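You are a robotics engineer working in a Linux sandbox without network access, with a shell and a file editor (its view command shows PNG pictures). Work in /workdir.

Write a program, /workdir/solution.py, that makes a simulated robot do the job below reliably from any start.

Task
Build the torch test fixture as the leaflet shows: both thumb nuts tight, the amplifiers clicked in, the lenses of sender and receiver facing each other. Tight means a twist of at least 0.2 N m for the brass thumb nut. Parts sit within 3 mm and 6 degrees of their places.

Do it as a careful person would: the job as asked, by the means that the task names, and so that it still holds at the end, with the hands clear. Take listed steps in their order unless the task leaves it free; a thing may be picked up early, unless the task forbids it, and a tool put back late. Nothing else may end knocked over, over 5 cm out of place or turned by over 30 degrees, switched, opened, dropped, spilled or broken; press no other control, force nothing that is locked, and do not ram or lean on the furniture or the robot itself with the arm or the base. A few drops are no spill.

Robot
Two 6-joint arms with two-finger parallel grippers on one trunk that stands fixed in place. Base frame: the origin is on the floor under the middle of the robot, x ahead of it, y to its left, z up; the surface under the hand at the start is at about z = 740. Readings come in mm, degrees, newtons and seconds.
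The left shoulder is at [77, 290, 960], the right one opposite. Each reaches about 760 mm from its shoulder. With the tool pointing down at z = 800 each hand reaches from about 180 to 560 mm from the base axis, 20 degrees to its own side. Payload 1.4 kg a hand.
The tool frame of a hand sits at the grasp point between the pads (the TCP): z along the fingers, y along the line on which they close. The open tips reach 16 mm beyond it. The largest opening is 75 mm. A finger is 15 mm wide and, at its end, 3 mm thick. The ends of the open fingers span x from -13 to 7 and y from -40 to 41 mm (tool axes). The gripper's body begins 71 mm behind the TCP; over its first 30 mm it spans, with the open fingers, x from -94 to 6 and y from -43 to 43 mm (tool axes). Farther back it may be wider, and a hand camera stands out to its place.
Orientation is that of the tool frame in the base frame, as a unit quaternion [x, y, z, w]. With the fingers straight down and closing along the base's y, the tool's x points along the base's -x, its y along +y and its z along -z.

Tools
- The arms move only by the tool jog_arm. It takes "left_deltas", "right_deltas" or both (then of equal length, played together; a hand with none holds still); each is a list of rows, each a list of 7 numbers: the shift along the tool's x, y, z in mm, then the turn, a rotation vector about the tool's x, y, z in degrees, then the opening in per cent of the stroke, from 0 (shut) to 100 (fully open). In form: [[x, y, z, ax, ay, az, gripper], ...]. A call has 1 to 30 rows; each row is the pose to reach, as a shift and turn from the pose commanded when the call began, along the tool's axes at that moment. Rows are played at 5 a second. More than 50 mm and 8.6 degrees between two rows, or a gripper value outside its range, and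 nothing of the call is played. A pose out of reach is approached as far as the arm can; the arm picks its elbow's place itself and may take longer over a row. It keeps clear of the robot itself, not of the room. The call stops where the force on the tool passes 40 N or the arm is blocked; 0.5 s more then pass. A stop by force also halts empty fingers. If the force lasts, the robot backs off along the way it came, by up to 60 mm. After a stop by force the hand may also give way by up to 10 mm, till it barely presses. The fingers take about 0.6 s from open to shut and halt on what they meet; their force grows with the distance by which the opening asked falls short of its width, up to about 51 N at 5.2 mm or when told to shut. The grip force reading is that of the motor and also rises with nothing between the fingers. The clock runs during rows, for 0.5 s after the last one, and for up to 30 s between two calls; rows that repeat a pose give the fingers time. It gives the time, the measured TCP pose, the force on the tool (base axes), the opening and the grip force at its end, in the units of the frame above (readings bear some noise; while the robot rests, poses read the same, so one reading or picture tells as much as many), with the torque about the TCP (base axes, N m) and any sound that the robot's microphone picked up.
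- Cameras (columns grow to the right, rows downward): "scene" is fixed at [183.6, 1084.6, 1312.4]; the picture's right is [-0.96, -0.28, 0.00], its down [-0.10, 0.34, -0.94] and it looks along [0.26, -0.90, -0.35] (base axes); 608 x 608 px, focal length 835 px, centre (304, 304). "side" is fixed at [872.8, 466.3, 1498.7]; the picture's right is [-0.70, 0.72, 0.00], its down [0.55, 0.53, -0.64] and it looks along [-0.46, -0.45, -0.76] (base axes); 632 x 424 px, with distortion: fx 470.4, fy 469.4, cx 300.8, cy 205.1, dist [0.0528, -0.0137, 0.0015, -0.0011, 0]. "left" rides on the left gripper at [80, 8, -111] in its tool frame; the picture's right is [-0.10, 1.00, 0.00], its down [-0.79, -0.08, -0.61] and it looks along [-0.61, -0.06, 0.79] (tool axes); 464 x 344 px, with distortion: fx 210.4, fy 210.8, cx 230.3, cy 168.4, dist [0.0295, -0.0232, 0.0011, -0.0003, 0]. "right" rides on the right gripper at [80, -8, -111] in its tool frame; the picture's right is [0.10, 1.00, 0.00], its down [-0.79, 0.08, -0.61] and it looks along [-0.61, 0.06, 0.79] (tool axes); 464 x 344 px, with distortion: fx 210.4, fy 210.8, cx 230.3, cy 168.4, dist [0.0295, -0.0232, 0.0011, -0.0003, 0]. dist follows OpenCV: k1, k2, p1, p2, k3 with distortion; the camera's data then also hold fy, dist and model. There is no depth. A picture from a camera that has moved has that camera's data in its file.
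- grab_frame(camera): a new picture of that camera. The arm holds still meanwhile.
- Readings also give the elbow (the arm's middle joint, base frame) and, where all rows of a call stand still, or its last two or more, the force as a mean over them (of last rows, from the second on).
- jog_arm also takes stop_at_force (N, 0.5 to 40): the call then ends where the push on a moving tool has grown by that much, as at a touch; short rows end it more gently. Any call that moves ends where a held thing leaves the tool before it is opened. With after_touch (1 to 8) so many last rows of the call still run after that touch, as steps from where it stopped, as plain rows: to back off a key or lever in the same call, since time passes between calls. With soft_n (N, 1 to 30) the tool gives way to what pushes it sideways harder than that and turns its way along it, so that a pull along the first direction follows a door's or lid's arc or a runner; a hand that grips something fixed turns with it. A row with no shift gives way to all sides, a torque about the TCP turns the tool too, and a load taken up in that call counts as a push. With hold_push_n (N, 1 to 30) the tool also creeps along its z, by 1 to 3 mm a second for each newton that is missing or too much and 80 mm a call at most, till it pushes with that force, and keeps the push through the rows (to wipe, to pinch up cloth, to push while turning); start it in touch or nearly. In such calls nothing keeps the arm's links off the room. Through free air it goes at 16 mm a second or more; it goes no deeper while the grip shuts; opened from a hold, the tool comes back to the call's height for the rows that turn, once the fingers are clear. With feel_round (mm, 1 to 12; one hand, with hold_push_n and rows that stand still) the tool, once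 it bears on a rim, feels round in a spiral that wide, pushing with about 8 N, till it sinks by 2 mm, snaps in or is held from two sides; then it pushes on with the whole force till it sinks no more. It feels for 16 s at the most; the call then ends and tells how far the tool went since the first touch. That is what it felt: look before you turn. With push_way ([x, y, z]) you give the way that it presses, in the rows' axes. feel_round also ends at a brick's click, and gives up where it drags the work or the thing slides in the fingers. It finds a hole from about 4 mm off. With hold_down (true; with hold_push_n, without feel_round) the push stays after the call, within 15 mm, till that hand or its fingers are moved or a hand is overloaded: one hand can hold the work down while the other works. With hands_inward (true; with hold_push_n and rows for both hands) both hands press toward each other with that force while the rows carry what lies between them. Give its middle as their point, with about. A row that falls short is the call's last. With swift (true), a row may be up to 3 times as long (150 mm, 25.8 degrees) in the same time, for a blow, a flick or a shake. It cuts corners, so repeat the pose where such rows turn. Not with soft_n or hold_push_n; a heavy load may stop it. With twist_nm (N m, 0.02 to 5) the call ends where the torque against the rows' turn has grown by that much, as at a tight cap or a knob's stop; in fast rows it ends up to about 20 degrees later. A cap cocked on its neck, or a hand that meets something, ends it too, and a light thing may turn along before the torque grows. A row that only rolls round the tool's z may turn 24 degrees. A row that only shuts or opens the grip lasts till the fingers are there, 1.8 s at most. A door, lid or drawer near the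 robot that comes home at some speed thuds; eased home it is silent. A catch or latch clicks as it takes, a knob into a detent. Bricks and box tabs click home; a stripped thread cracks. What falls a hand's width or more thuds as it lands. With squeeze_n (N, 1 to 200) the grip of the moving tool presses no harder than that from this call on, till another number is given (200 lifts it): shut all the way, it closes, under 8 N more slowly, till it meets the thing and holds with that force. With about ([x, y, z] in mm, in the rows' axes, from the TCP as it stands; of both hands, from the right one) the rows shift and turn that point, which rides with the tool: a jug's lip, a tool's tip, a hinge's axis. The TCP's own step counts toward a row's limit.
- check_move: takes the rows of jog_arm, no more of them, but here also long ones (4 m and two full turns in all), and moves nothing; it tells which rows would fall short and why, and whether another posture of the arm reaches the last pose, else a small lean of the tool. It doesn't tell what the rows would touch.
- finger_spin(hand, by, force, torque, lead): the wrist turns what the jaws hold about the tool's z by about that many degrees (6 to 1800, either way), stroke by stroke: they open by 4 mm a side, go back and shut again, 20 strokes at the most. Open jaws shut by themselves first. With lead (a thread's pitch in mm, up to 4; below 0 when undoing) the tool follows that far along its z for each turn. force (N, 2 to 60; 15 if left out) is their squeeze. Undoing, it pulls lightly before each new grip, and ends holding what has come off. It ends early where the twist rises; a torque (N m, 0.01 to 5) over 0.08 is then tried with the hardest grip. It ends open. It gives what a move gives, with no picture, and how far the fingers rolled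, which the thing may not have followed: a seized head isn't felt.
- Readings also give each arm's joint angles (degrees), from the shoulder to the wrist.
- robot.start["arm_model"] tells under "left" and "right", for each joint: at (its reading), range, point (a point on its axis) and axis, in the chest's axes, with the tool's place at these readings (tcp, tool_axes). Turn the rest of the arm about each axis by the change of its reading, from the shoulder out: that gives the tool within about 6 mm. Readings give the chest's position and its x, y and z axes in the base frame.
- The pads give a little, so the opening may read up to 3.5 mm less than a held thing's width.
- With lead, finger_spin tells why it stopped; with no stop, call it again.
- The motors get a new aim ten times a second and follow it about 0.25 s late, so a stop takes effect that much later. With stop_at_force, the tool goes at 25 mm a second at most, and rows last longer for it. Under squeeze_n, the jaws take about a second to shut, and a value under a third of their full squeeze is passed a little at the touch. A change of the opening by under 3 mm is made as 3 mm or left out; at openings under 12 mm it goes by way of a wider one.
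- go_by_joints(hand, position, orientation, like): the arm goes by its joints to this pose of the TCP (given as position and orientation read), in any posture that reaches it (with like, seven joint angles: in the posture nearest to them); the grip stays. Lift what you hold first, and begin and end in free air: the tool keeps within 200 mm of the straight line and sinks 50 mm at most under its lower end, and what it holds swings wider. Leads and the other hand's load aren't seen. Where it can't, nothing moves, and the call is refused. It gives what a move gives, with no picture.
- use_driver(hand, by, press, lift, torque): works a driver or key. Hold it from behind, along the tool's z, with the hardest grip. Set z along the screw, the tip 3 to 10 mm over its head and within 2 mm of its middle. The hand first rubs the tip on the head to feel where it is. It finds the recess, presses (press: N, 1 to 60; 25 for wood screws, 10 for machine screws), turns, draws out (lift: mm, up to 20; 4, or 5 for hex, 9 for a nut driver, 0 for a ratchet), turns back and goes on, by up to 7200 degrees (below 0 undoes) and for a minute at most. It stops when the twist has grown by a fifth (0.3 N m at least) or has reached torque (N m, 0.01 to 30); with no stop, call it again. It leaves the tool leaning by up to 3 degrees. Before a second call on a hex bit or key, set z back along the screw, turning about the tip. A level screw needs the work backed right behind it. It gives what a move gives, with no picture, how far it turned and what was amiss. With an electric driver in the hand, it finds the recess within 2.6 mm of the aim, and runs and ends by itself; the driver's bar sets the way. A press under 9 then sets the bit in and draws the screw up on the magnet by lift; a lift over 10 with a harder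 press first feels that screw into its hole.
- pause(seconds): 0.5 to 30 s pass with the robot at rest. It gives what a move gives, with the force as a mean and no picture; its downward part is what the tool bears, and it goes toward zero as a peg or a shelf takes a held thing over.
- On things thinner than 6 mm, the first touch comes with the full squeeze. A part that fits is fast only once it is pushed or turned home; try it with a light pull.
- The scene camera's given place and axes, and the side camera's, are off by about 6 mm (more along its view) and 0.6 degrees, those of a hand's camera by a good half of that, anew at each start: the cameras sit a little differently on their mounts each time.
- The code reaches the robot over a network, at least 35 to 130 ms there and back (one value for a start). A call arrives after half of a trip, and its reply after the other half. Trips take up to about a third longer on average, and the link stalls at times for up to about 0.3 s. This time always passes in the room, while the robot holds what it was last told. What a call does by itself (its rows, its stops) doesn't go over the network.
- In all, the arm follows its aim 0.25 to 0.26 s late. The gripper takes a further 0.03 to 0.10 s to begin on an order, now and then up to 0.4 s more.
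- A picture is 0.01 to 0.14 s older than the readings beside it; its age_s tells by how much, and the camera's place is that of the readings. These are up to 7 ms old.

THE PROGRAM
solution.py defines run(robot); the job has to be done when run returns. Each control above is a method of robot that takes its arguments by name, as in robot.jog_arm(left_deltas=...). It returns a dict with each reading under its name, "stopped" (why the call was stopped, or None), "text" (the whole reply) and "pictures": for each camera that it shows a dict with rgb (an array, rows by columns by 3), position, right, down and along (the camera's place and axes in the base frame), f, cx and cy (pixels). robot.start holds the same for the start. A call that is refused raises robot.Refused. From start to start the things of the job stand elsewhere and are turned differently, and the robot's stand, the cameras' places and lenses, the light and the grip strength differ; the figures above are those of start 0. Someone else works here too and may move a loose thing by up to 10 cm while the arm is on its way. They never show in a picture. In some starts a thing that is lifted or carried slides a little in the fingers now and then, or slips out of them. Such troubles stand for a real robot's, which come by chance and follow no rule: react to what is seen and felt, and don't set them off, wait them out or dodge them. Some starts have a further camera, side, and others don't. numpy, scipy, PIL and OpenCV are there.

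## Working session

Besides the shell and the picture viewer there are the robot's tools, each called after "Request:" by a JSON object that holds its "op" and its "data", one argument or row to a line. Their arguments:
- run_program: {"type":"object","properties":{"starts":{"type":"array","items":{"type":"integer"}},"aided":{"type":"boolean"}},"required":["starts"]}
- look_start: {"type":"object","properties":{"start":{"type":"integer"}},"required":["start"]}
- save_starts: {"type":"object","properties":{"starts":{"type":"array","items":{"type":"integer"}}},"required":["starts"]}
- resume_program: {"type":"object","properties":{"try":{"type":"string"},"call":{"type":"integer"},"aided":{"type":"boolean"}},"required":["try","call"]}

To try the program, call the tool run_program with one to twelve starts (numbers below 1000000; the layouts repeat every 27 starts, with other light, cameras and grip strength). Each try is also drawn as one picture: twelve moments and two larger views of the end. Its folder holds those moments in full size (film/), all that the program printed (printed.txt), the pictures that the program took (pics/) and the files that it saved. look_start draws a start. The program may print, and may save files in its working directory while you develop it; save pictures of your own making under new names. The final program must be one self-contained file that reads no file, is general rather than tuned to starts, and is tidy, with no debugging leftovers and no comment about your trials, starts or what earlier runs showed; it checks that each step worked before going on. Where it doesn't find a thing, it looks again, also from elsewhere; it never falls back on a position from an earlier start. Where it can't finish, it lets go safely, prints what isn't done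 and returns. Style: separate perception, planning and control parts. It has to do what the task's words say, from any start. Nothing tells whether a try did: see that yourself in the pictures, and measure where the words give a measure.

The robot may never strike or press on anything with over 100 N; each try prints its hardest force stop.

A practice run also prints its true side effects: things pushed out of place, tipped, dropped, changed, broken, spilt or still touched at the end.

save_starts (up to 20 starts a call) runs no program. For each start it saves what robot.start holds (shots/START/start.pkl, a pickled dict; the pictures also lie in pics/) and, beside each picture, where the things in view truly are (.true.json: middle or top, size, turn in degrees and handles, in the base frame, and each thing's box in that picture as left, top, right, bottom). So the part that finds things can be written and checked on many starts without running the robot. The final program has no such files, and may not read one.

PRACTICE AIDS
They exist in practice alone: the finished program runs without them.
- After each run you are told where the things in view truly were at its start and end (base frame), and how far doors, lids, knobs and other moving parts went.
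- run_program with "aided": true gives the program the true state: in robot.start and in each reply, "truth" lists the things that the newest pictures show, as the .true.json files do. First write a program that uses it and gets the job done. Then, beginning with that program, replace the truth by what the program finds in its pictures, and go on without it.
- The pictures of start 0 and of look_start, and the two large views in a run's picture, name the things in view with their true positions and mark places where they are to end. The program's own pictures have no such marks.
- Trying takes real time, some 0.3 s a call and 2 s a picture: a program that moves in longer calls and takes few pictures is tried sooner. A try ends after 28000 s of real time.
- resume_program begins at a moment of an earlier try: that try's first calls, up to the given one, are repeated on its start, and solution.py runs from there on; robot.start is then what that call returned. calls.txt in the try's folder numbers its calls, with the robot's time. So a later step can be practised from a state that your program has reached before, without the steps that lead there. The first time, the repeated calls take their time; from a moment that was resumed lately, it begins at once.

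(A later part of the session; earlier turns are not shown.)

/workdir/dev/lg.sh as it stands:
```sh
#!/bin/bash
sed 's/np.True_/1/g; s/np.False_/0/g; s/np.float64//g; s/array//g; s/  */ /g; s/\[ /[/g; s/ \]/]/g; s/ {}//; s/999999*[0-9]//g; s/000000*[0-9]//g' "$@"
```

Request:
{"op": "run_program", "data": {
  "starts": [55,56,58,59],
  "aided": true
}}

```text
start 55: the program ran to its end; ended at 780 s after 465 calls; force stops 0; side effects: none; picture: runs/019_start55/film.png
truly, at the start (base frame, mm): buffer middle [544.0, 213.0, 750.0], turned 93.0 degrees; buffer middle [347.0, 180.0, 750.0], turned 179.0 degrees; buffer middle [593.0, 100.0, 758.0], turned -122.0 degrees; buffer middle [535.0, 123.0, 758.0], turned -2.0 degrees; nest plate middle [410.0, -90.0, 764.0], turned -90.0 degrees; barrel holder middle [601.0, 184.0, 784.0], turned -107.0 degrees; head nest middle [410.0, 53.0, 762.0], turned -90.0 degrees; setting gauge middle [470.0, -361.0, 794.0], turned -13.0 degrees; acrylic post middle [683.0, -294.0, 749.0], turned 87.0 degrees; beam sender middle [355.0, -377.0, 757.0], turned 42.0 degrees; acrylic post middle [689.0, -323.0, 749.0], turned 97.0 degrees; beam receiver middle [345.0, -67.0, 757.0], turned 46.0 degrees; brass thumb nut middle [649.0, 33.0, 750.0], turned 105.0 degrees; brass thumb nut middle [468.0, 159.0, 757.0], turned -164.0 degrees; fibre amplifier middle [554.0, -342.0, 755.0], turned -101.0 degrees; fibre amplifier middle [345.0, -295.0, 752.0], turned 172.0 degrees
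truly, at the end (base frame, mm): buffer middle [544.0, 213.0, 750.0], turned 93.0 degrees; buffer middle [345.0, 182.0, 750.0], turned 178.0 degrees; buffer middle [593.0, 100.0, 758.0], turned -122.0 degrees; buffer middle [535.0, 123.0, 758.0], turned -2.0 degrees; nest plate middle [410.0, -90.0, 764.0], turned -90.0 degrees; barrel holder middle [601.0, 184.0, 784.0], turned -107.0 degrees; head nest middle [410.0, 53.0, 762.0], turned -90.0 degrees; setting gauge middle [470.0, -361.0, 794.0], turned -13.0 degrees; acrylic post middle [593.0, -190.0, 795.0], turned 90.0 degrees; beam sender middle [355.0, -377.0, 757.0], turned 41.0 degrees; acrylic post middle [689.0, -323.0, 749.0], turned 97.0 degrees; beam receiver middle [589.0, -190.0, 829.0], turned 90.0 degrees; brass thumb nut middle [649.0, 33.0, 750.0], turned 105.0 degrees; brass thumb nut middle [468.0, 159.0, 757.0], turned -164.0 degrees; fibre amplifier middle [554.0, -342.0, 755.0], turned -101.0 degrees; fibre amplifier middle [518.0, -75.0, 776.0], turned 91.0 degrees
Trying again: the fibre amplifier does not sit in its place
Trying again: the fibre amplifier does not sit in its place
The fixture is built.

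start 56: the program ran to its end; ended at 469 s after 281 calls; force stops 0; side effects: none; picture: runs/019_start56/film.png
truly, at the start (base frame, mm): buffer middle [245.0, 6.0, 750.0], turned -133.0 degrees; buffer middle [371.0, -120.0, 758.0], turned 108.0 degrees; buffer middle [252.0, -79.0, 750.0], turned -70.0 degrees; buffer middle [448.0, 93.0, 758.0], turned -89.0 degrees; nest plate middle [310.0, -90.0, 764.0], turned -90.0 degrees; barrel holder middle [618.0, 167.0, 761.0], turned -90.0 degrees; head nest middle [354.0, 50.0, 762.0], turned -93.0 degrees; setting gauge middle [338.0, -282.0, 794.0], turned 2.0 degrees; acrylic post middle [376.0, -184.0, 781.0], turned 91.0 degrees; beam sender middle [418.0, -277.0, 761.0], turned 96.0 degrees; acrylic post middle [289.0, -319.0, 781.0], turned -111.0 degrees; beam receiver middle [435.0, -393.0, 758.0], turned 13.0 degrees; brass thumb nut middle [561.0, -135.0, 753.0], turned 83.0 degrees; brass thumb nut middle [400.0, 210.0, 753.0], turned 11.0 degrees; fibre amplifier middle [558.0, -264.0, 751.0], turned -76.0 degrees; fibre amplifier middle [247.0, -276.0, 751.0], turned 98.0 degrees
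truly, at the end (base frame, mm): buffer middle [245.0, 6.0, 750.0], turned -133.0 degrees; buffer middle [371.0, -120.0, 758.0], turned 108.0 degrees; buffer middle [252.0, -79.0, 750.0], turned -70.0 degrees; buffer middle [448.0, 93.0, 758.0], turned -89.0 degrees; nest plate middle [310.0, -90.0, 764.0], turned -90.0 degrees; barrel holder middle [618.0, 167.0, 761.0], turned -90.0 degrees; head nest middle [354.0, 49.0, 762.0], turned -97.0 degrees; setting gauge middle [338.0, -282.0, 794.0], turned 2.0 degrees; acrylic post middle [493.0, -190.0, 795.0], turned 91.0 degrees; beam sender middle [418.0, -277.0, 761.0], turned 96.0 degrees; acrylic post middle [289.0, -319.0, 781.0], turned -111.0 degrees; beam receiver middle [490.0, -190.0, 829.0], turned 91.0 degrees; brass thumb nut middle [561.0, -135.0, 753.0], turned 83.0 degrees; brass thumb nut middle [400.0, 210.0, 753.0], turned 11.0 degrees; fibre amplifier middle [504.0, 171.0, 755.0], turned -10.0 degrees; fibre amplifier middle [247.0, -276.0, 751.0], turned 97.0 degrees
Trying again: the fibre amplifier does not sit in its place
Trying again: the fingers did not close on the fibre amplifier as they should
The fixture is built.

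start 58: the program ran to its end; ended at 641 s after 345 calls; force stops 0; side effects: none; picture: runs/019_start58/film.png
truly, at the start (base frame, mm): buffer middle [241.0, 82.0, 747.0], turned 86.0 degrees; buffer middle [365.0, 360.0, 758.0], turned -117.0 degrees; buffer middle [563.0, 298.0, 747.0], turned 92.0 degrees; buffer middle [520.0, 422.0, 747.0], turned -18.0 degrees; nest plate middle [310.0, 110.0, 764.0], turned -90.0 degrees; barrel holder middle [458.0, 399.0, 784.0], turned 114.0 degrees; head nest middle [346.0, 260.0, 762.0], turned -76.0 degrees; setting gauge middle [304.0, -171.0, 794.0], turned -77.0 degrees; acrylic post middle [389.0, -161.0, 781.0], turned 11.0 degrees; beam sender middle [451.0, -155.0, 761.0], turned -85.0 degrees; acrylic post middle [289.0, -102.0, 781.0], turned 161.0 degrees; beam receiver middle [559.0, -114.0, 753.0], turned 140.0 degrees; brass thumb nut middle [554.0, 181.0, 749.0], turned -164.0 degrees; brass thumb nut middle [304.0, 327.0, 757.0], turned 122.0 degrees; fibre amplifier middle [247.0, -45.0, 752.0], turned 132.0 degrees; fibre amplifier middle [374.0, 58.0, 755.0], turned 110.0 degrees
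truly, at the end (base frame, mm): buffer middle [241.0, 82.0, 747.0], turned 86.0 degrees; buffer middle [365.0, 360.0, 758.0], turned -117.0 degrees; buffer middle [563.0, 298.0, 747.0], turned 92.0 degrees; buffer middle [520.0, 422.0, 747.0], turned -18.0 degrees; nest plate middle [310.0, 110.0, 764.0], turned -90.0 degrees; barrel holder middle [458.0, 399.0, 784.0], turned 114.0 degrees; head nest middle [346.0, 260.0, 762.0], turned -76.0 degrees; setting gauge middle [304.0, -171.0, 794.0], turned -77.0 degrees; acrylic post middle [389.0, -161.0, 781.0], turned 11.0 degrees; beam sender middle [451.0, -155.0, 761.0], turned -85.0 degrees; acrylic post middle [493.0, 10.0, 795.0], turned 180.0 degrees; beam receiver middle [489.0, 10.0, 829.0], turned 90.0 degrees; brass thumb nut middle [554.0, 181.0, 749.0], turned -164.0 degrees; brass thumb nut middle [304.0, 327.0, 757.0], turned 122.0 degrees; fibre amplifier middle [413.0, 305.0, 761.0], turned 68.0 degrees; fibre amplifier middle [418.0, 125.0, 776.0], turned -90.0 degrees
Trying again: no hand can get hold of the fibre amplifier
Trying again: the fibre amplifier does not sit in its place
The fixture is built.

start 59: the program ran to its end; ended at 36 s after 23 calls; force stops 0; side effects: none; picture: runs/019_start59/film.png
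truly, at the start (base frame, mm): buffer middle [313.0, 143.0, 758.0], turned -109.0 degrees; buffer middle [214.0, 239.0, 758.0], turned -99.0 degrees; buffer middle [348.0, 222.0, 758.0], turned -124.0 degrees; buffer middle [310.0, 183.0, 758.0], turned -102.0 degrees; nest plate middle [260.0, 10.0, 764.0], turned -90.0 degrees; barrel holder middle [412.0, 246.0, 784.0], turned -69.0 degrees; head nest middle [224.0, 155.0, 762.0], turned 146.0 degrees; setting gauge middle [227.0, -240.0, 794.0], turned -35.0 degrees; acrylic post middle [485.0, -185.0, 781.0], turned 57.0 degrees; beam sender middle [219.0, -119.0, 761.0], turned 110.0 degrees; acrylic post middle [374.0, -189.0, 781.0], turned 66.0 degrees; beam receiver middle [395.0, -274.0, 761.0], turned -10.0 degrees; brass thumb nut middle [499.0, -18.0, 750.0], turned -7.0 degrees; brass thumb nut middle [532.0, 288.0, 749.0], turned -134.0 degrees; fibre amplifier middle [319.0, -115.0, 755.0], turned 124.0 degrees; fibre amplifier middle [322.0, 41.0, 755.0], turned -88.0 degrees
truly, at the end (base frame, mm): buffer middle [313.0, 143.0, 758.0], turned -109.0 degrees; buffer middle [214.0, 239.0, 758.0], turned -99.0 degrees; buffer middle [348.0, 222.0, 758.0], turned -124.0 degrees; buffer middle [310.0, 183.0, 758.0], turned -102.0 degrees; nest plate middle [260.0, 10.0, 764.0], turned -90.0 degrees; barrel holder middle [412.0, 246.0, 784.0], turned -69.0 degrees; head nest middle [224.0, 155.0, 762.0], turned 146.0 degrees; setting gauge middle [227.0, -240.0, 794.0], turned -35.0 degrees; acrylic post middle [485.0, -185.0, 781.0], turned 57.0 degrees; beam sender middle [219.0, -119.0, 761.0], turned 110.0 degrees; acrylic post middle [374.0, -189.0, 781.0], turned 66.0 degrees; beam receiver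 middle [395.0, -274.0, 761.0], turned -10.0 degrees; brass thumb nut middle [499.0, -18.0, 750.0], turned -7.0 degrees; brass thumb nut middle [532.0, 288.0, 749.0], turned -134.0 degrees; fibre amplifier middle [319.0, -115.0, 755.0], turned 124.0 degrees; fibre amplifier middle [322.0, 41.0, 755.0], turned -88.0 degrees
Stopping: the arm did not arrive
Not done: fibre amplifier, acrylic post, beam receiver
```

```bash
cd /workdir; (nohup dev/mon.sh > /tmp/mon.log 2>&1 &) ; for s in 55 59; do echo "--- $s"; dev/lg.sh runs/019_start$s/log.txt | cut -c1-190; done; ls -la --time-style=full-iso runs/019_start*/log.txt
```

```text
--- 55
calibrate left True 11110111 59.6
calibrate right True 11111111 112.3
leaflet [250 -0.9 867] case 1
 sight#2 gaug R b 0.96 sh 0.24 lead 99 moved [0.4 -0.2 -0.0] 0 TRUE[-0.4 -0.0 0.0] t0/0 y-13
 sight#3 gaug RR b 1.07 sh 0.26 lead 99 moved [0.4 0.6 -0.1] 0 TRUE[-0.4 -0.8 0.1] t0/0 y-13
 sight#4 hold L b 1.11 sh 0.63 lead 90 moved [0.9 -0.2 -0.0] 0 TRUE[-0.9 0.3 -0.0] t0/0 y-107
 sight#5 post R b 0.7 sh 0.11 lead 99 moved [0.2 -0.0 0.0] 1 TRUE[-1.2 0.5 0.1] t90/90 y97
 sight#6 post RR b 0.79 sh 0.1 lead 99 moved [0.4 0.6 -0.0] 1 TRUE[-1.4 -0.1 0.1] t90/90 y97
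 sight#7 post RRR b 0.86 sh 0.1 lead 99 moved [0.6 -0.0 -0.0] 1 TRUE[-1.6 0.5 0.1] t90/90 y97
left mount [1.8 -3.1 -2.8] off [0.2 0.1 -0.5 -2.7 1.0 3.4]
right mount [-5.9 -0.5 3.4] off [0.5 -0.6 0.4 -1.2 1.5 -0.8]
 plat ([-150 -0.1 764] 1.4 99 TRUE[0.1 0.1 0.0] t0/0 y-90)
 nest ([-150 144 764] 1.4 99 TRUE[0.4 -0.8 -1.8] t0/2 y-90)
 send ([-203 -291 758] 1.07 12.59 TRUE[-0.1 2.1 -0.3] t27/15 y42)
 ampl ([-215 -204 753] 1.33 99 TRUE[0.3 -0.8 -1.2] t88/85 y172)
 ampl ([-5.3 -252 755] 1.15 99 TRUE[-0.7 0.2 -0.0] t90/90 y-101)
 nut ([-91.6 249 757] 1.52 49.32 TRUE[-0.4 0.1 -0.1] t0/0 y-164)
 nut ([89.6 123 751] 1.11 23.76 TRUE[-0.6 0.3 -0.7] t7/2 y105)
 buff ([-24.5 213 758] 1.52 99 TRUE[-0.5 -0.2 -0.0] t0/0 y-2)
 buff ([33.2 190 758] 1.37 99 TRUE[-0.2 -0.1 -0.0] t0/0 y-122)
 buff ([-15.7 304 750] 1.1 99 TRUE[-0.3 -0.6 -0.0] t0/0 y93)
 buff ([-214 271 750] 1.08 99 TRUE[0.6 -0.6 -0.0] t0/0 y179)
 gaug ([-89.6 -270 794] 1.07 99 TRUE[-0.4 -0.8 0.1] t0/0 y-13)
 rece ([-214 20.9 758] 1.24 21.83 TRUE[0.6 -0.0 -0.3] t17/18 y46)
 hold ([41.9 274 784] 1.11 90.24 TRUE[-0.9 0.3 -0.0] t0/0 y-107)
 post ([113 -201 757] 1.12 99 TRUE[9.7 -2.8 -7.6] t90/90 y87)
 post ([131 -233 749] 0.86 99 TRUE[-1.6 0.5 0.1] t90/90 y97)
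SET UP 200 (scene side) | wall 177 cpu 60 rob 80 pic 16/26
== ampl [-41.8 15.0] t 200 call 95 | wall 177 cpu 60 rob 80 pic 16/26
 sight#8 ampl Rss b 1.31 sh 0.52 lead 99 moved [0.2 -0.1 -0.3] 1 TRUE[0.1 -0.7 -0.9] t88/84 y172
 pick right [-215 -204 753] cost 5.14 tilt 31 w 40
 at grasp [-0.4 -2.0 0.4] [0.6 -1.4 0.1] n 4
 held#9 1 [-0.0 0.1 0.9 -0.1 -0.8 0.1] TRUE[0.3 -1.0 -0.1] t89/83 y172
 holding 38.9 None
 held#10 1 [0.3 -0.3 -0.9 -0.0 0.5 0.2] TRUE[-1.0 -0.8 -0.1] t5/1 y130
 carried True to [-170 -180 762] tilt 55 over 13.57
 sight#11 ampl Rss b 1.41 sh 0.67 lead 26 moved [-2.8 -2.8 -0.0] 1 TRUE[1.6 0.4 -0.5] t0/0 y129
== ampl [-41.8 15.0] t 245 call 125 | wall 211 cpu 65 rob 102 pic 22/36
 sight#12 ampl Rss b 1.31 sh 0.61 lead 37 moved [0.7 0.8 -0.0] 1 TRUE[0.9 -0.4 -0.5] t0/0 y129
 pick right [-174 -181 761] cost 2.1 tilt 15 w 40
 at grasp [0.6 3.6 -0.6] [0.0 0.8 0.3] n 3
 held#13 1 [-0.1 0.3 0.2 -0.2 -0.7 0.2] TRUE[-0.5 -0.5 -0.1] t1/2 y129
 holding 39 None
 held#14 1 [0.3 -0.0 -0.7 -0.1 0.2 -0.1] TRUE[-1.1 -0.2 -0.4] t1/1 y89
 carried True to [-41.8 15.0 776] tilt 16 over 10.9
 peck 0 trim [0.8 -0.1 -0.0] 3 down 767.99 end [1.8 -0.8 0.9 0.1 -0.7 -0.4] sag [0.1 0.0 0.0]
 peck 1 trim [-0.2 -0.6 -0.0] 3 down 766.62 end [0.0 -1.2 5.1 0.1 -0.4 -0.4] sag [0.2 0.0 0.0]
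 press 9 z 761.1 F TRUE[0.5 -0.5 2.4] t0/1 y90
 press 13 z 760.4 F TRUE[0.9 -0.6 3.1] t0/1 y90
 heard snap 315.5
 press 17 z 758.76 F TRUE[0.8 0.4 3.7] t0/1 y90
 sink 1 [1.2 0.5 9.2 0.6 -0.9 -0.3] of 6 n 10
 sight#15 ampl Rss b 1.45 sh 0.71 lead 32 moved [0.2 0.1 -0.1] 180 TRUE[-0.4 -0.1 0.6] t0/180 y90
 sight#16 ampl R b 1.24 sh 0.7 lead 33 moved [0.2 0.1 -0.1] 180 TRUE[-0.4 -0.1 0.6] t0/180 y90
!! Trying again: the fibre amplifier does not sit in its place 329
 recover 329.2
== ampl [-41.8 15.0] t 333 call 180 | wall 283 cpu 69 rob 162 pic 30/50
 sight#17 ampl Rss b 1.38 sh 0.65 lead 70 moved [0.1 -0.0 0.2] 1 TRUE[-0.4 -0.1 0.3] t0/179 y90
 pick right [-41.6 15.1 776] cost 11.76 tilt 51 w 40
 at grasp [1.8 1.2 0.1] [0.3 -0.8 0.2] n 4
 heard pop 352.4
 held#18 1 [-1.5 0.2 -0.3 -0.2 -0.8 0.4] TRUE[-0.2 -0.3 -0.8] t1/178 y90
 holding 39.1 None
 held#19 1 [-1.1 -0.1 3.3 -0.1 3.6 0.0] TRUE[-0.4 0.4 1.8] t91/86 y-110
 carried True to [-170 220 755] tilt 41 over 4.25
 sight#20 ampl Rss b 1.33 sh 0.77 lead 35 moved [-0.9 0.3 -0.0] 179 TRUE[-0.8 -0.1 0.0] t90/90 y-110
== ampl [-41.8 15.0] t 378 call 209 | wall 319 cpu 74 rob 188 pic 36/60
 sight#21 ampl Rss b 1.36 sh 0.8 lead 85 moved [0.1 -0.0 -0.0] 0 TRUE[-0.9 -0.1 0.0] t90/90 y-110
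 pick right [-174 222 755] cost 5.59 tilt 35 w 40
 at grasp [0.4 2.1 3.3] [-0.6 0.4 -0.3] n 5
 held#22 1 [-0.9 0.1 0.0 -0.1 -0.7 0.2] TRUE[0.1 -0.0 0.8] t90/89 y-110
 holding 39 None
 held#23 1 [0.4 0.0 -1.3 -0.1 0.9 0.2] TRUE[-0.0 0.4 0.5] t1/0 y131
 carried True to [-170 -180 762] tilt 55 over 15.03
 sight#24 ampl Rss b 1.4 sh 0.7 lead 10 moved [-0.8 0.7 0.2] 8 TRUE[0.4 0.5 -0.7] t0/8 y131
== ampl [-41.8 15.0] t 419 call 237 | wall 352 cpu 79 rob 209 pic 41/70
 sight#25 ampl Rss b 1.27 sh 0.54 lead 15 moved [0.3 0.4 -0.2] 8 TRUE[0.1 0.2 -0.5] t0/0 y131
 pick right [-172 -179 762] cost 2.05 tilt 15 w 40
 at grasp [0.9 -0.7 0.6] [-0.1 0.4 -0.3] n 4
 held#26 1 [-0.5 0.4 -0.1 -0.4 -0.8 0.4] TRUE[-0.5 -0.1 0.3] t1/1 y131
 holding 39.1 None
 held#27 1 [0.1 0.1 -0.5 -0.2 0.1 0.2] TRUE[-0.5 -0.7 -0.1] t0/1 y90
 carried True to [-41.8 15.0 776] tilt 15 over 12.62
 peck 0 trim [1.6 0.3 0.0] 3 down 769.79 end [3.6 1.6 0.5 0.5 -0.8 -0.5] sag [-0.0 0.0 0.0]
 peck 0 trim [0.2 0.9 -0.1] 3 down 770.36 end [-1.0 2.8 0.7 1.2 0.5 -0.5] sag [-0.0 0.0 -0.0]
 held#28 1 [0.5 -0.1 -0.6 -0.1 -0.1 -0.1] TRUE[0.3 -0.5 -0.9] t1/2 y91
 peck 1 trim [0.3 -0.1 -0.1] 1 down 768.75 end [1.7 0.2 4.6 -0.0 0.2 -0.3] sag [-0.0 0.0 -0.0]
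 press 9 z 761.9 F TRUE[0.8 0.2 1.6] t0/0 y91
 press 13 z 760.93 F TRUE[1.4 0.3 2.6] t0/0 y91
 heard snap 514.1
 press 17 z 759.35 F TRUE[1.5 0.4 3.2] t0/0 y91
 sink 1 [3.5 0.5 8.7 0.2 -0.2 -0.5] of 6 n 10
 sight#29 ampl Rss b 1.41 sh 0.67 lead 34 moved [0.1 0.2 0.0] 180 TRUE[-0.3 -0.2 0.5] t0/180 y91
 sight#30 ampl R b 1.22 sh 0.68 lead 35 moved [0.1 0.1 -0.0] 180 TRUE[-0.3 -0.1 0.5] t0/180 y91
!! Trying again: the fibre amplifier does not sit in its place 527
 recover 526.7
SKIPPING ampl
== post [33.3 -100] t 530 call 307 | wall 442 cpu 83 rob 286 pic 51/87
 sight#31 post Rss b 1.01 sh 0.17 lead 99 moved [12.3 -3.4 -7.7] 3 TRUE[-2.6 0.7 0.1] t90/90 y87
 sight#32 post Rss b 1.02 sh 0.2 lead 99 moved [0.2 -0.0 0.0] 0 TRUE[-2.9 0.7 0.1] t90/90 y87
 pick right [126 -205 749] cost 5.1 tilt 45 w 17.8
 at grasp [2.1 -0.9 1.1] [0.1 0.8 -0.1] n 4
 held#33 1 [-0.8 -0.1 -0.2 0.1 0.1 0.1] TRUE[-2.7 0.4 -0.1] t90/90 y104
 holding 17.1 None
 held#34 1 [0.5 -0.0 -0.2 0.2 -0.2 0.2] TRUE[0.2 0.3 1.6] t179/1 y91
 carried True to [-170 -180 781] tilt 44 over 10.39
 sight#35 post Rss b 1.6 sh 0.8 lead 99 moved [-0.2 1.0 -0.0] 0 TRUE[-0.5 -0.1 0.0] t180/0 y90
== post [33.3 -100] t 579 call 341 | wall 482 cpu 90 rob 312 pic 58/100
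 sight#36 post Rss b 1.64 sh 0.77 lead 99 moved [-0.3 -0.2 -0.0] 1 TRUE[-0.2 0.2 0.0] t180/0 y90
 pick right [-172 -181 781] cost 1.91 tilt 25 w 17.8
 at grasp [1.9 -1.1 -0.0] [0.1 -1.7 -0.3] n 4
 held#37 1 [-0.0 0.1 -0.0 0.2 -1.6 0.0] TRUE[1.1 0.2 0.2] t179/2 y91
 holding 17 None
 held#38 1 [-0.4 -0.0 0.0 0.0 1.6 0.0] TRUE[-0.4 0.5 -0.5] t179/1 y90
 carried True to [33.3 -100 795] tilt 23 over 12.49
 peck 0 trim [1.8 0.3 0.1] 3 down 778.3 end [0.7 0.6 1.7 -0.4 -1.2 0.0] sag [0.3 -0.0 0.0]
 peck 1 trim [1.1 -0.2 0.0] 3 down 776.37 end [0.5 0.2 5.8 -0.3 -1.0 -0.1] sag [0.2 0.0 0.0]
 sink 1 [0.8 0.8 14.6 -0.0 -1.4 -0.1] of 14 n 1
 sight#39 post Rss b 1.18 sh 0.45 lead 99 moved [-0.5 -0.4 0.2] 0 TRUE[0.2 0.7 -0.2] t180/0 y90
 SEATED post [-0.3 -0.2 0.0] 0 TRUE[-0.3 0.3 0.0] t180/0 y90
== rece [33.3 -100] t 649 call 382 | wall 539 cpu 93 rob 361 pic 64/110
 sight#40 rece Rss b 1.27 sh 0.52 lead 29 moved [-0.2 0.3 -0.9] 5 TRUE[-0.1 -0.3 0.3] t17/14 y46
 pick right [-214 21.2 757] cost 2.35 tilt 35 w 24.6
 at grasp [-0.7 -2.5 2.0] [-0.4 0.2 0.1] n 5
 held#41 1 [-0.1 -0.1 -1.4 -0.0 -3.3 -0.2] TRUE[0.4 0.0 -0.2] t18/17 y47
 holding 24 None
 held#42 1 [1.4 0.3 3.7 -0.1 -5.3 0.1] TRUE[-0.8 -0.2 0.4] t5/6 y90
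 carried False to [33.0 -101 828] tilt 22 over 7.92
 held#43 1 [0.2 0.1 -0.9 -0.1 -0.9 -0.1] TRUE[0.5 0.6 -0.1] t0/2 y90
 carried True to [-170 -180 761] tilt 18 over 13.15
 sight#44 rece Rss b 1.27 sh 0.59 lead 5 moved [-0.1 -0.0 0.0] 1 TRUE[0.9 -0.0 -0.0] t0/0 y91
== rece [33.3 -100] t 695 call 415 | wall 576 cpu 96 rob 388 pic 71/123
 sight#45 rece R b 1.33 sh 0.66 lead 19 moved [0.6 0.0 -0.0] 0 TRUE[0.3 -0.1 0.0] t0/0 y91
 sight#46 rece Rss b 1.34 sh 0.64 lead 21 moved [-0.2 -0.0 -0.0] 0 TRUE[0.4 -0.0 0.0] t0/0 y91
 pick right [-171 -180 761] cost 2.03 tilt 25 w 24.6
 at grasp [0.5 1.0 1.4] [0.1 0.1 0.1] n 4
 held#47 1 [0.5 0.1 -1.0 -0.0 0.6 -0.1] TRUE[1.0 1.2 -0.0] t1/0 y91
 holding 24.1 None
 held#48 1 [-0.1 0.1 1.0 0.1 0.9 -0.0] TRUE[0.2 0.0 -0.5] t2/0 y89
 carried True to [33.0 -101 828] tilt 27 over 12.56
 peck 0 trim [0.2 1.4 0.2] 3 down 833.46 end [2.0 0.3 1.8 -0.7 -1.0 -0.3] sag [0.3 0.0 -0.0]
 peck 1 trim [1.0 -0.5 -0.2] 3 down 831.65 end [5.1 -1.4 4.5 -0.9 -1.5 -0.7] sag [0.2 0.0 -0.0]
 sink 1 [3.0 -0.4 13.0 -0.4 -1.5 -0.5] of 13 n 1
 sight#49 rece Rss b 1.09 sh 0.35 lead 11 moved [-0.1 0.5 1.0] 1 TRUE[-0.9 0.1 -0.0] t0/0 y90
 SEATED rece [-0.1 0.3 0.0] 0 TRUE[-1.3 0.3 1.0] t0/0 y90
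 recover 772
!! The fixture is built. 780
END 780 calls 465 | wall 642 cpu 99 rob 446 pic 77/134
--- 59
 glide the arm did not arrive left from [-56.8 5.2 118 50.5 -7.7 -45.4] to [-27.0 -35.4 149 47.4 7.0 19.6] at [-27.3 -35.5 149 46.2 8.0 24.8] travel face
!! Stopping: the arm did not arrive 29
 recover 28.6
!! Not done: fibre amplifier, acrylic post, beam receiver 36
END 36.1 calls 23 | wall 31 cpu 6 rob 15 pic 6/6
-rw-r--r-- 1 agent agent 9425 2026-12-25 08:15:48.259836353 +0000 runs/019_start55/log.txt
-rw-r--r-- 1 agent agent 6184 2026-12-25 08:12:06.121798037 +0000 runs/019_start56/log.txt
-rw-r--r-- 1 agent agent 7156 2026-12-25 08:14:15.145597818 +0000 runs/019_start58/log.txt
-rw-r--r-- 1 agent agent  319 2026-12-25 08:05:37.945576003 +0000 runs/019_start59/log.txt
```

```bash
cd /workdir && for s in 56 58; do echo "--- $s"; dev/lg.sh runs/019_start$s/log.txt | cut -c1-170 | grep -v "^ [a-z]* (\[" | grep -v holding; done; tail -12 runs/019_start59/calls.txt | cut -c1-250
```

```text
--- 56
calibrate left True 11111111 60.8
calibrate right True 11111111 111.1
leaflet [222 -36.8 867] case 1
left mount [-4.2 -2.5 5.9] off [0.3 0.5 -1.0 -2.8 0.7 1.0]
right mount [-4.4 1.5 0.6] off [-0.1 -1.2 -0.5 0.7 -0.6 5.4]
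SET UP 111.1 (scene side) | wall 141 cpu 56 rob 46 pic 13/20
== ampl [-41.8 15.0] t 111 call 67 | wall 141 cpu 56 rob 46 pic 13/20
 sight#2 ampl Rss b 1.29 sh 0.55 lead 99 moved [0.2 -0.2 -0.1] 2 TRUE[-0.4 -0.1 -0.8] t72/71 y-76
 pick right [98.4 -174 752] cost 4.67 tilt 41 w 40
 at grasp [-0.7 -0.3 0.5] [0.2 -0.7 -0.1] n 4
 held#3 1 [-0.6 0.0 -0.3 -0.1 0.2 0.1] TRUE[-0.0 0.2 -1.1] t71/70 y-76
 held#4 1 [0.4 -0.0 0.5 0.1 -2.4 -0.1] TRUE[-0.0 -0.4 -1.2] t2/3 y-110
 carried True to [-170 140 762] tilt 30 over 7.67
 sight#5 ampl Rss b 1.4 sh 0.63 lead 13 moved [-0.5 0.7 0.0] 180 TRUE[-0.1 -0.7 -0.5] t0/180 y-110
== ampl [-41.8 15.0] t 182 call 97 | wall 186 cpu 62 rob 80 pic 19/30
 sight#6 ampl Lss b 1.38 sh 0.65 lead 44 moved [-0.1 -0.3 -0.0] 0 TRUE[-0.0 -0.4 -0.5] t0/180 y-110
 pick left [-175 144 761] cost 13.52 tilt 0 w 40
 at grasp [1.5 1.4 1.8] [0.5 0.6 0.2] n 4
 held#7 1 [-0.9 -0.1 1.3 -0.1 -2.1 0.2] TRUE[-0.4 0.2 0.8] t1/177 y-110
 held#8 1 [0.7 -0.0 -1.0 -0.0 -0.4 -0.0] TRUE[-0.7 -0.2 0.6] t1/179 y-110
 carried True to [-70.0 220 762] tilt 1 over 10.88
 sight#9 ampl Lss b 1.29 sh 0.53 lead 38 moved [-0.9 1.0 0.0] 180 TRUE[-0.4 -0.1 -0.5] t0/0 y-109
== ampl [-41.8 15.0] t 226 call 125 | wall 222 cpu 70 rob 102 pic 24/40
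 sight#10 ampl Lss b 1.21 sh 0.52 lead 97 moved [0.0 -0.1 0.0] 0 TRUE[-0.4 -0.1 -0.5] t0/0 y-109
 pick left [-72.6 223 762] cost 2.24 tilt 20 w 40
 at grasp [1.5 -0.4 0.3] [0.1 0.3 -0.2] n 4
 held#11 1 [-0.6 -0.0 0.6 0.0 -0.7 0.0] TRUE[-1.3 -0.1 0.1] t1/1 y-109
 held#12 1 [0.3 -0.0 -1.0 -0.3 -0.9 -0.0] TRUE[-0.7 0.0 -0.5] t1/2 y-90
 carried True to [-41.8 15.0 776] tilt 21 over 8.03
 peck 1 trim [1.1 -0.9 0.1] 3 down 768.73 end [0.3 -0.0 4.5 -0.0 -0.1 -0.1] sag [-0.1 0.0 -0.0]
 press 9 z 762.31 F TRUE[1.9 0.3 1.2] t0/0 y-90
 press 13 z 761.77 F TRUE[2.6 0.3 1.7] t0/0 y-90
 heard snap 278.9
 press 17 z 760.52 F TRUE[3.4 0.1 2.0] t0/1 y-90
 sink 1 [3.7 -0.0 7.5 -0.5 -0.5 0.0] of 6 n 10
 sight#13 ampl Lss b 1.44 sh 0.71 lead 46 moved [0.2 0.2 -0.1] 180 TRUE[-0.4 -0.2 0.6] t0/180 y-90
 sight#14 ampl L b 1.29 sh 0.7 lead 35 moved [-0.0 0.2 0.1] 180 TRUE[-0.2 -0.2 0.4] t0/180 y-90
!! Trying again: the fibre amplifier does not sit in its place 291
 recover 290.9
== ampl [-41.8 15.0] t 294 call 172 | wall 276 cpu 74 rob 144 pic 32/54
 sight#15 ampl Lss b 1.44 sh 0.72 lead 71 moved [0.0 -0.1 -0.0] 0 TRUE[-0.2 -0.1 0.5] t0/180 y-90
 pick left [-41.8 15.1 776] cost 11.13 tilt 50 w 40
 at grasp [0.4 -1.2 -0.8] [-0.2 -0.3 -0.1] n 4
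 heard pop 315
 held#16 1 [-1.8 0.1 1.1 0.0 -2.9 -0.0] TRUE[-2.5 -0.3 -1.2] t1/176 y-90
 held#17 1 [0.6 -0.2 0.9 -0.0 1.4 -0.1] TRUE[-0.3 1.1 1.5] t93/88 y-10
 carried True to [30.0 260 755] tilt 44 over 29.52
 sight#18 ampl Lss b 1.14 sh 0.48 lead 26 moved [-0.1 -1.0 0.0] 179 TRUE[0.3 1.1 -0.0] t90/90 y-10
== ampl [-41.8 15.0] t 348 call 203 | wall 324 cpu 82 rob 179 pic 38/64
 sight#19 ampl Lss b 1.09 sh 0.5 lead 78 moved [0.1 0.3 -0.0] 1 TRUE[0.3 0.8 -0.0] t90/90 y-10
 pick left [43.7 260 755] cost 5.26 tilt 40 w 40
 at grasp [-14.0 7.2 19.8] [0.7 1.6 0.3] n 5
!! Trying again: the fingers did not close on the fibre amplifier as they should 368
 recover 367.6
SKIPPING ampl
== post [33.3 -100] t 371 call 217 | wall 342 cpu 86 rob 191 pic 39/67
 sight#20 post Rss b 1.58 sh 0.78 lead 99 moved [-0.0 0.1 0.0] 1 TRUE[-0.1 0.3 -0.0] t0/0 y91
 pick right [-83.9 -94.3 781] cost 1.59 tilt 5 w 17.8
 at grasp [-1.3 -0.5 0.7] [0.1 -0.4 -0.1] n 4
 held#21 1 [-0.4 0.2 0.1 -0.1 -1.0 0.1] TRUE[0.3 -0.2 -0.5] t1/2 y91
 held#22 1 [0.2 -0.1 -0.3 0.0 0.2 -0.1] TRUE[0.2 -0.1 -0.6] t1/1 y90
 carried True to [33.3 -100 795] tilt 5 over 13.61
 peck 1 trim [-0.5 0.0 0.0] 2 down 773.16 end [0.9 -1.1 13.0 0.0 -1.2 -0.2] sag [-0.1 0.0 0.0]
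 sink 1 [1.0 -0.6 14.1 0.1 -1.3 -0.0] of 14 n 1
 sight#23 post Rss b 1.33 sh 0.61 lead 99 moved [-0.5 0.4 -0.0] 1 TRUE[0.2 -0.1 0.0] t0/0 y90
 SEATED post [-0.3 0.2 0.0] 0 TRUE[-0.3 0.3 0.0] t0/0 y90
== rece [33.3 -100] t 417 call 248 | wall 378 cpu 88 rob 219 pic 45/77
 sight#24 rece Rss b 1.26 sh 0.49 lead 30 moved [-0.5 0.2 0.3] 2 TRUE[-0.2 -3.2 -0.1] t20/19 y13
 pick right [-24.1 -303 757] cost 1.74 tilt 9 w 24.6
 at grasp [0.6 -3.2 0.1] [0.7 2.0 -0.1] n 3
 held#25 1 [0.1 -0.0 -1.2 0.0 2.2 0.1] TRUE[0.2 -4.2 -0.7] t22/21 y14
 held#26 1 [-0.2 0.0 1.2 -0.0 0.6 -0.1] TRUE[-0.8 0.6 0.1] t1/1 y91
 carried True to [33.0 -100 828] tilt 15 over 9.94
 peck 1 trim [0.0 -0.1 -0.1] 1 down 827.12 end [1.3 -3.4 9.0 -0.3 -0.9 -0.5] sag [0.0 0.0 0.0]
 sink 1 [0.1 -0.9 13.2 0.3 -1.0 -0.4] of 13 n 1
 sight#27 rece Rss b 1.16 sh 0.42 lead 13 moved [0.3 0.7 1.3] 2 TRUE[-0.3 -0.5 -0.3] t0/0 y91
 SEATED rece [0.2 0.4 0.0] 0 TRUE[-0.3 0.3 1.0] t0/0 y91
 recover 461.7
!! The fixture is built. 469
END 469.3 calls 281 | wall 420 cpu 91 rob 253 pic 50/87
--- 58
calibrate left True 11111111 62.4
calibrate right True 11111111 116.5
leaflet [231 -72.2 867] case 1
 sight#2 buff L b 0.96 sh 0.39 lead 99 moved [-0.7 0.2 -0.0] 1 TRUE[0.9 -1.4 -1.0] t90/90 y-18
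 sight#3 buff Ll b 1.13 sh 0.41 lead 99 moved [-1.0 0.3 -0.0] 3 TRUE[1.1 -1.5 -1.0] t90/90 y-18
left mount [-4.2 2.4 3.5] off [-0.5 -0.5 0.7 3.7 -3.2 -1.7]
right mount [6.8 2.2 -4.4] off [0.2 1.2 -0.9 0.5 -0.3 0.4]
SET UP 165.6 (scene side) | wall 164 cpu 59 rob 65 pic 15/22
== ampl [-41.8 15.0] t 166 call 77 | wall 164 cpu 59 rob 65 pic 15/22
 sight#4 ampl Lss b 1.29 sh 0.58 lead 99 moved [0.1 0.4 0.0] 1 TRUE[0.5 -0.8 -0.7] t81/79 y132
 pick left [-214 -154 753] cost 4.79 tilt 26 w 40
 at grasp [-0.9 1.7 1.5] [0.1 0.5 0.3] n 2
 held#5 1 [0.3 0.2 0.9 -0.2 -0.5 0.3] TRUE[0.2 -0.6 0.4] t81/79 y131
 held#6 1 [-0.7 -0.0 0.3 -0.2 0.5 0.2] TRUE[-0.1 0.6 -1.1] t3/2 y51
 carried True to [-30.0 200 762] tilt 55 over 13.61
 sight#7 ampl Lss b 1.36 sh 0.6 lead 11 moved [0.6 1.6 0.0] 2 TRUE[-1.2 0.3 -0.5] t0/0 y51
== ampl [-41.8 15.0] t 218 call 109 | wall 209 cpu 67 rob 96 pic 21/32
 sight#8 ampl Lss b 1.27 sh 0.55 lead 16 moved [-0.4 0.8 0.0] 180 TRUE[-0.7 -0.5 -0.6] t0/180 y51
!! Trying again: no hand can get hold of the fibre amplifier 227
 recover 227.4
== ampl [-41.8 15.0] t 236 call 116 | wall 225 cpu 75 rob 102 pic 23/35
 sight#9 ampl Lss b 1.24 sh 0.56 lead 99 moved [0.0 0.0 -0.0] 0 TRUE[-0.3 -0.1 -0.0] t90/90 y110
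 pick left [-85.7 -51.9 755] cost 8.51 tilt 10 w 40
 at grasp [0.7 1.7 -0.0] [0.1 0.3 0.4] n 3
 held#10 1 [-0.2 0.2 1.1 -0.2 -0.0 0.2] TRUE[-0.7 0.1 0.8] t90/90 y110
 held#11 1 [0.7 -0.2 -1.2 0.1 0.5 -0.1] TRUE[0.4 -0.4 -0.4] t90/91 y9
 carried True to [-50.0 260 755] tilt 10 over 84.44
 sight#12 ampl Lss b 1.33 sh 0.55 lead 99 moved [0.2 -0.6 0.0] 0 TRUE[0.3 0.1 -0.0] t90/90 y10
== ampl [-41.8 15.0] t 286 call 142 | wall 268 cpu 87 rob 127 pic 29/45
 sight#13 ampl Lss b 1.42 sh 0.61 lead 99 moved [-0.1 0.4 0.0] 0 TRUE[0.5 -0.2 -0.1] t90/90 y10
 pick left [-49.5 258 755] cost 5.99 tilt 35 w 40
 at grasp [0.8 -1.3 1.3] [0.1 0.5 0.0] n 3
 held#14 1 [-0.6 -0.2 0.9 0.0 -1.0 -0.0] TRUE[0.3 -0.4 0.5] t90/89 y9
 held#15 1 [0.5 0.3 -2.8 -0.1 1.4 0.0] TRUE[0.0 -0.1 -0.8] t1/1 y-29
 carried True to [-170 -140 762] tilt 54 over 12.33
 sight#16 ampl Lss b 1.1 sh 0.42 lead 83 moved [-0.7 -0.5 0.0] 3 TRUE[1.6 -0.0 -0.5] t0/0 y-30
== ampl [-41.8 15.0] t 335 call 173 | wall 310 cpu 95 rob 155 pic 34/55
 sight#17 ampl Lss b 1.27 sh 0.47 lead 81 moved [1.1 -0.1 -0.0] 3 TRUE[0.5 0.0 -0.5] t0/0 y-30
 pick left [-170 -140 762] cost 1.91 tilt 0 w 14
 at grasp [1.0 0.2 -0.2] [0.1 -0.0 -0.1] n 3
 held#18 1 [-1.1 0.2 0.3 0.0 -1.8 0.1] TRUE[-0.4 0.5 0.5] t1/2 y-31
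 held#19 1 [0.2 -0.2 -0.6 0.1 -0.2 -0.3] TRUE[-0.1 0.6 -0.9] t1/1 y-91
 carried True to [-41.8 15.0 776] tilt 1 over 12.4
 peck 1 trim [1.1 -0.4 -0.1] 3 down 768.67 end [1.1 0.5 4.4 -0.0 -0.5 -0.4] sag [-0.0 0.0 0.0]
 press 9 z 761.17 F TRUE[0.4 2.5 2.3] t0/1 y-90
 press 13 z 760.05 F TRUE[0.7 2.9 3.5] t0/1 y-90
 press 17 z 759.05 F TRUE[0.7 2.4 3.5] t0/1 y-90
 heard snap 396.6
 press 21 z 757.35 F TRUE[0.9 2.8 5.2] t0/1 y-90
 sink 1 [1.3 2.9 10.6 0.4 -0.7 -0.5] of 6 n 12
 sight#20 ampl Lss b 1.43 sh 0.7 lead 13 moved [-0.0 0.1 0.0] 180 TRUE[-0.2 -0.1 0.5] t0/180 y-90
 sight#21 ampl L b 1.14 sh 0.61 lead 57 moved [-0.0 0.1 -0.2] 180 TRUE[-0.2 -0.1 0.7] t0/180 y-90
!! Trying again: the fibre amplifier does not sit in its place 411
 recover 411.2
SKIPPING ampl
== post [33.3 -100] t 415 call 222 | wall 372 cpu 100 rob 204 pic 43/70
 sight#22 post Lss b 1.47 sh 0.58 lead 99 moved [0.3 -0.8 -0.0] 1 TRUE[0.5 0.3 -0.0] t0/0 y161
 pick left [-171 -212 781] cost 1.76 tilt 15 w 17.8
 at grasp [-1.6 0.5 -1.5] [0.4 0.2 0.4] n 3
 held#23 1 [-0.1 -0.1 0.4 0.1 0.2 -0.0] TRUE[0.1 0.7 0.1] t1/1 y161
 held#24 1 [-0.0 0.1 -0.4 -0.0 0.6 -0.0] TRUE[-1.3 0.3 -0.6] t1/0 y180
 carried True to [33.3 -100 795] tilt 16 over 14.59
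 peck 0 trim [0.2 -0.7 -0.0] 3 down 777.11 end [1.6 -1.3 1.0 -0.1 -0.7 -0.4] sag [-0.0 0.0 0.0]
 peck 0 trim [-0.2 -0.5 -0.3] 1 down 777.17 end [1.0 -1.5 1.0 -0.1 -0.6 -0.5] sag [-0.0 0.0 0.0]
 held#25 1 [0.2 0.0 -0.1 -0.0 -0.2 -0.0] TRUE[-0.9 0.4 -0.5] t0/0 y-180
 peck 1 trim [-0.3 0.3 -0.0] 2 down 775.99 end [1.6 -0.3 9.7 -0.3 -0.4 -0.5] sag [-0.0 0.0 0.0]
 sink 1 [2.8 -0.0 15.6 -0.4 -0.7 -0.5] of 14 n 1
 sight#26 post Lss b 0.81 sh 0.29 lead 99 moved [0.3 0.1 -0.4] 2 TRUE[-0.6 0.2 0.4] t0/0 y-180
 SEATED post [0.2 0.0 0.0] 0 TRUE[-0.3 0.3 0.0] t0/0 y-180
== rece [33.3 -100] t 495 call 271 | wall 438 cpu 103 rob 261 pic 50/83
 sight#27 rece Rss b 0.92 sh 0.37 lead 14 moved [-0.2 -0.0 0.0] 1 TRUE[-0.3 -0.3 -0.0] t0/0 y140
 pick right [101 -221 753] cost 2.11 tilt 25 w 24.6
 at grasp [0.0 -1.5 0.9] [-0.0 -0.7 0.1] n 4
 held#28 1 unseen TRUE[-0.8 0.7 -0.5] t0/1 y140
 held#29 1 [0.6 0.1 -0.2 -0.0 1.3 -0.1] TRUE[1.3 0.4 -0.8] t1/1 y91
 carried True to [33.5 -100 828] tilt 25 over 10.71
 peck 0 trim [-0.4 -0.2 -0.1] 2 down 828.48 end [-1.1 -2.7 0.8 0.3 -0.8 -0.7] sag [-0.3 0.0 0.0]
 peck 0 trim [0.0 -0.1 0.2] 0 down 828.14 end [-0.8 -2.9 0.9 0.2 -1.0 -0.3] sag [-0.3 0.0 0.0]
 held#30 1 [-0.3 0.1 1.0 -0.1 1.3 -0.1] TRUE[0.4 0.3 -0.0] t2/1 y91
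 peck 0 trim [-1.3 -0.8 -0.1] 3 down 828.47 end [-0.7 -2.0 1.2 0.6 -1.9 -0.6] sag [-0.1 0.0 0.0]
 peck 1 trim [-0.3 -0.5 0.3] 1 down 827.57 end [4.4 -1.7 10.2 1.3 -3.8 -0.4] sag [-0.1 0.0 -0.1]
 sink 1 [1.4 -2.3 13.5 1.4 -3.1 -0.2] of 13 n 1
 sight#31 rece Rss b 0.91 sh 0.24 lead 0 moved [0.1 0.6 -0.8] 120 TRUE[-4.6 -0.3 4.8] t0/90 y90
 sight#32 rece R b 0.85 sh 0.25 lead 9 moved [-0.3 0.4 0.9] 0 TRUE[-1.2 -0.2 0.1] t0/0 y90
 sight#33 rece RR b 0.99 sh 0.28 lead 23 moved [-0.3 0.4 1.0] 0 TRUE[-1.2 -0.1 0.0] t0/0 y90
 sight#34 rece RRL b 1.16 sh 0.35 lead 34 moved [-0.2 0.5 0.8] 0 TRUE[-1.3 -0.2 0.2] t0/0 y90
 SEATED rece [-0.1 0.3 0.0] 0 TRUE[-1.3 0.3 1.0] t0/0 y90
 recover 631.1
!! The fixture is built. 641
END 641.3 calls 345 | wall 547 cpu 109 rob 355 pic 59/99
12 21.0 s jog_arm
13 22.1 s pause
14 23.2 s pause
15 23.2 s grab_frame
16 25.9 s jog_arm
17 26.9 s pause
18 27.7 s go_by_joints
19 28.6 s jog_arm
20 29.7 s jog_arm
21 30.5 s go_by_joints
22 32.3 s jog_arm
23 36.1 s jog_arm
```

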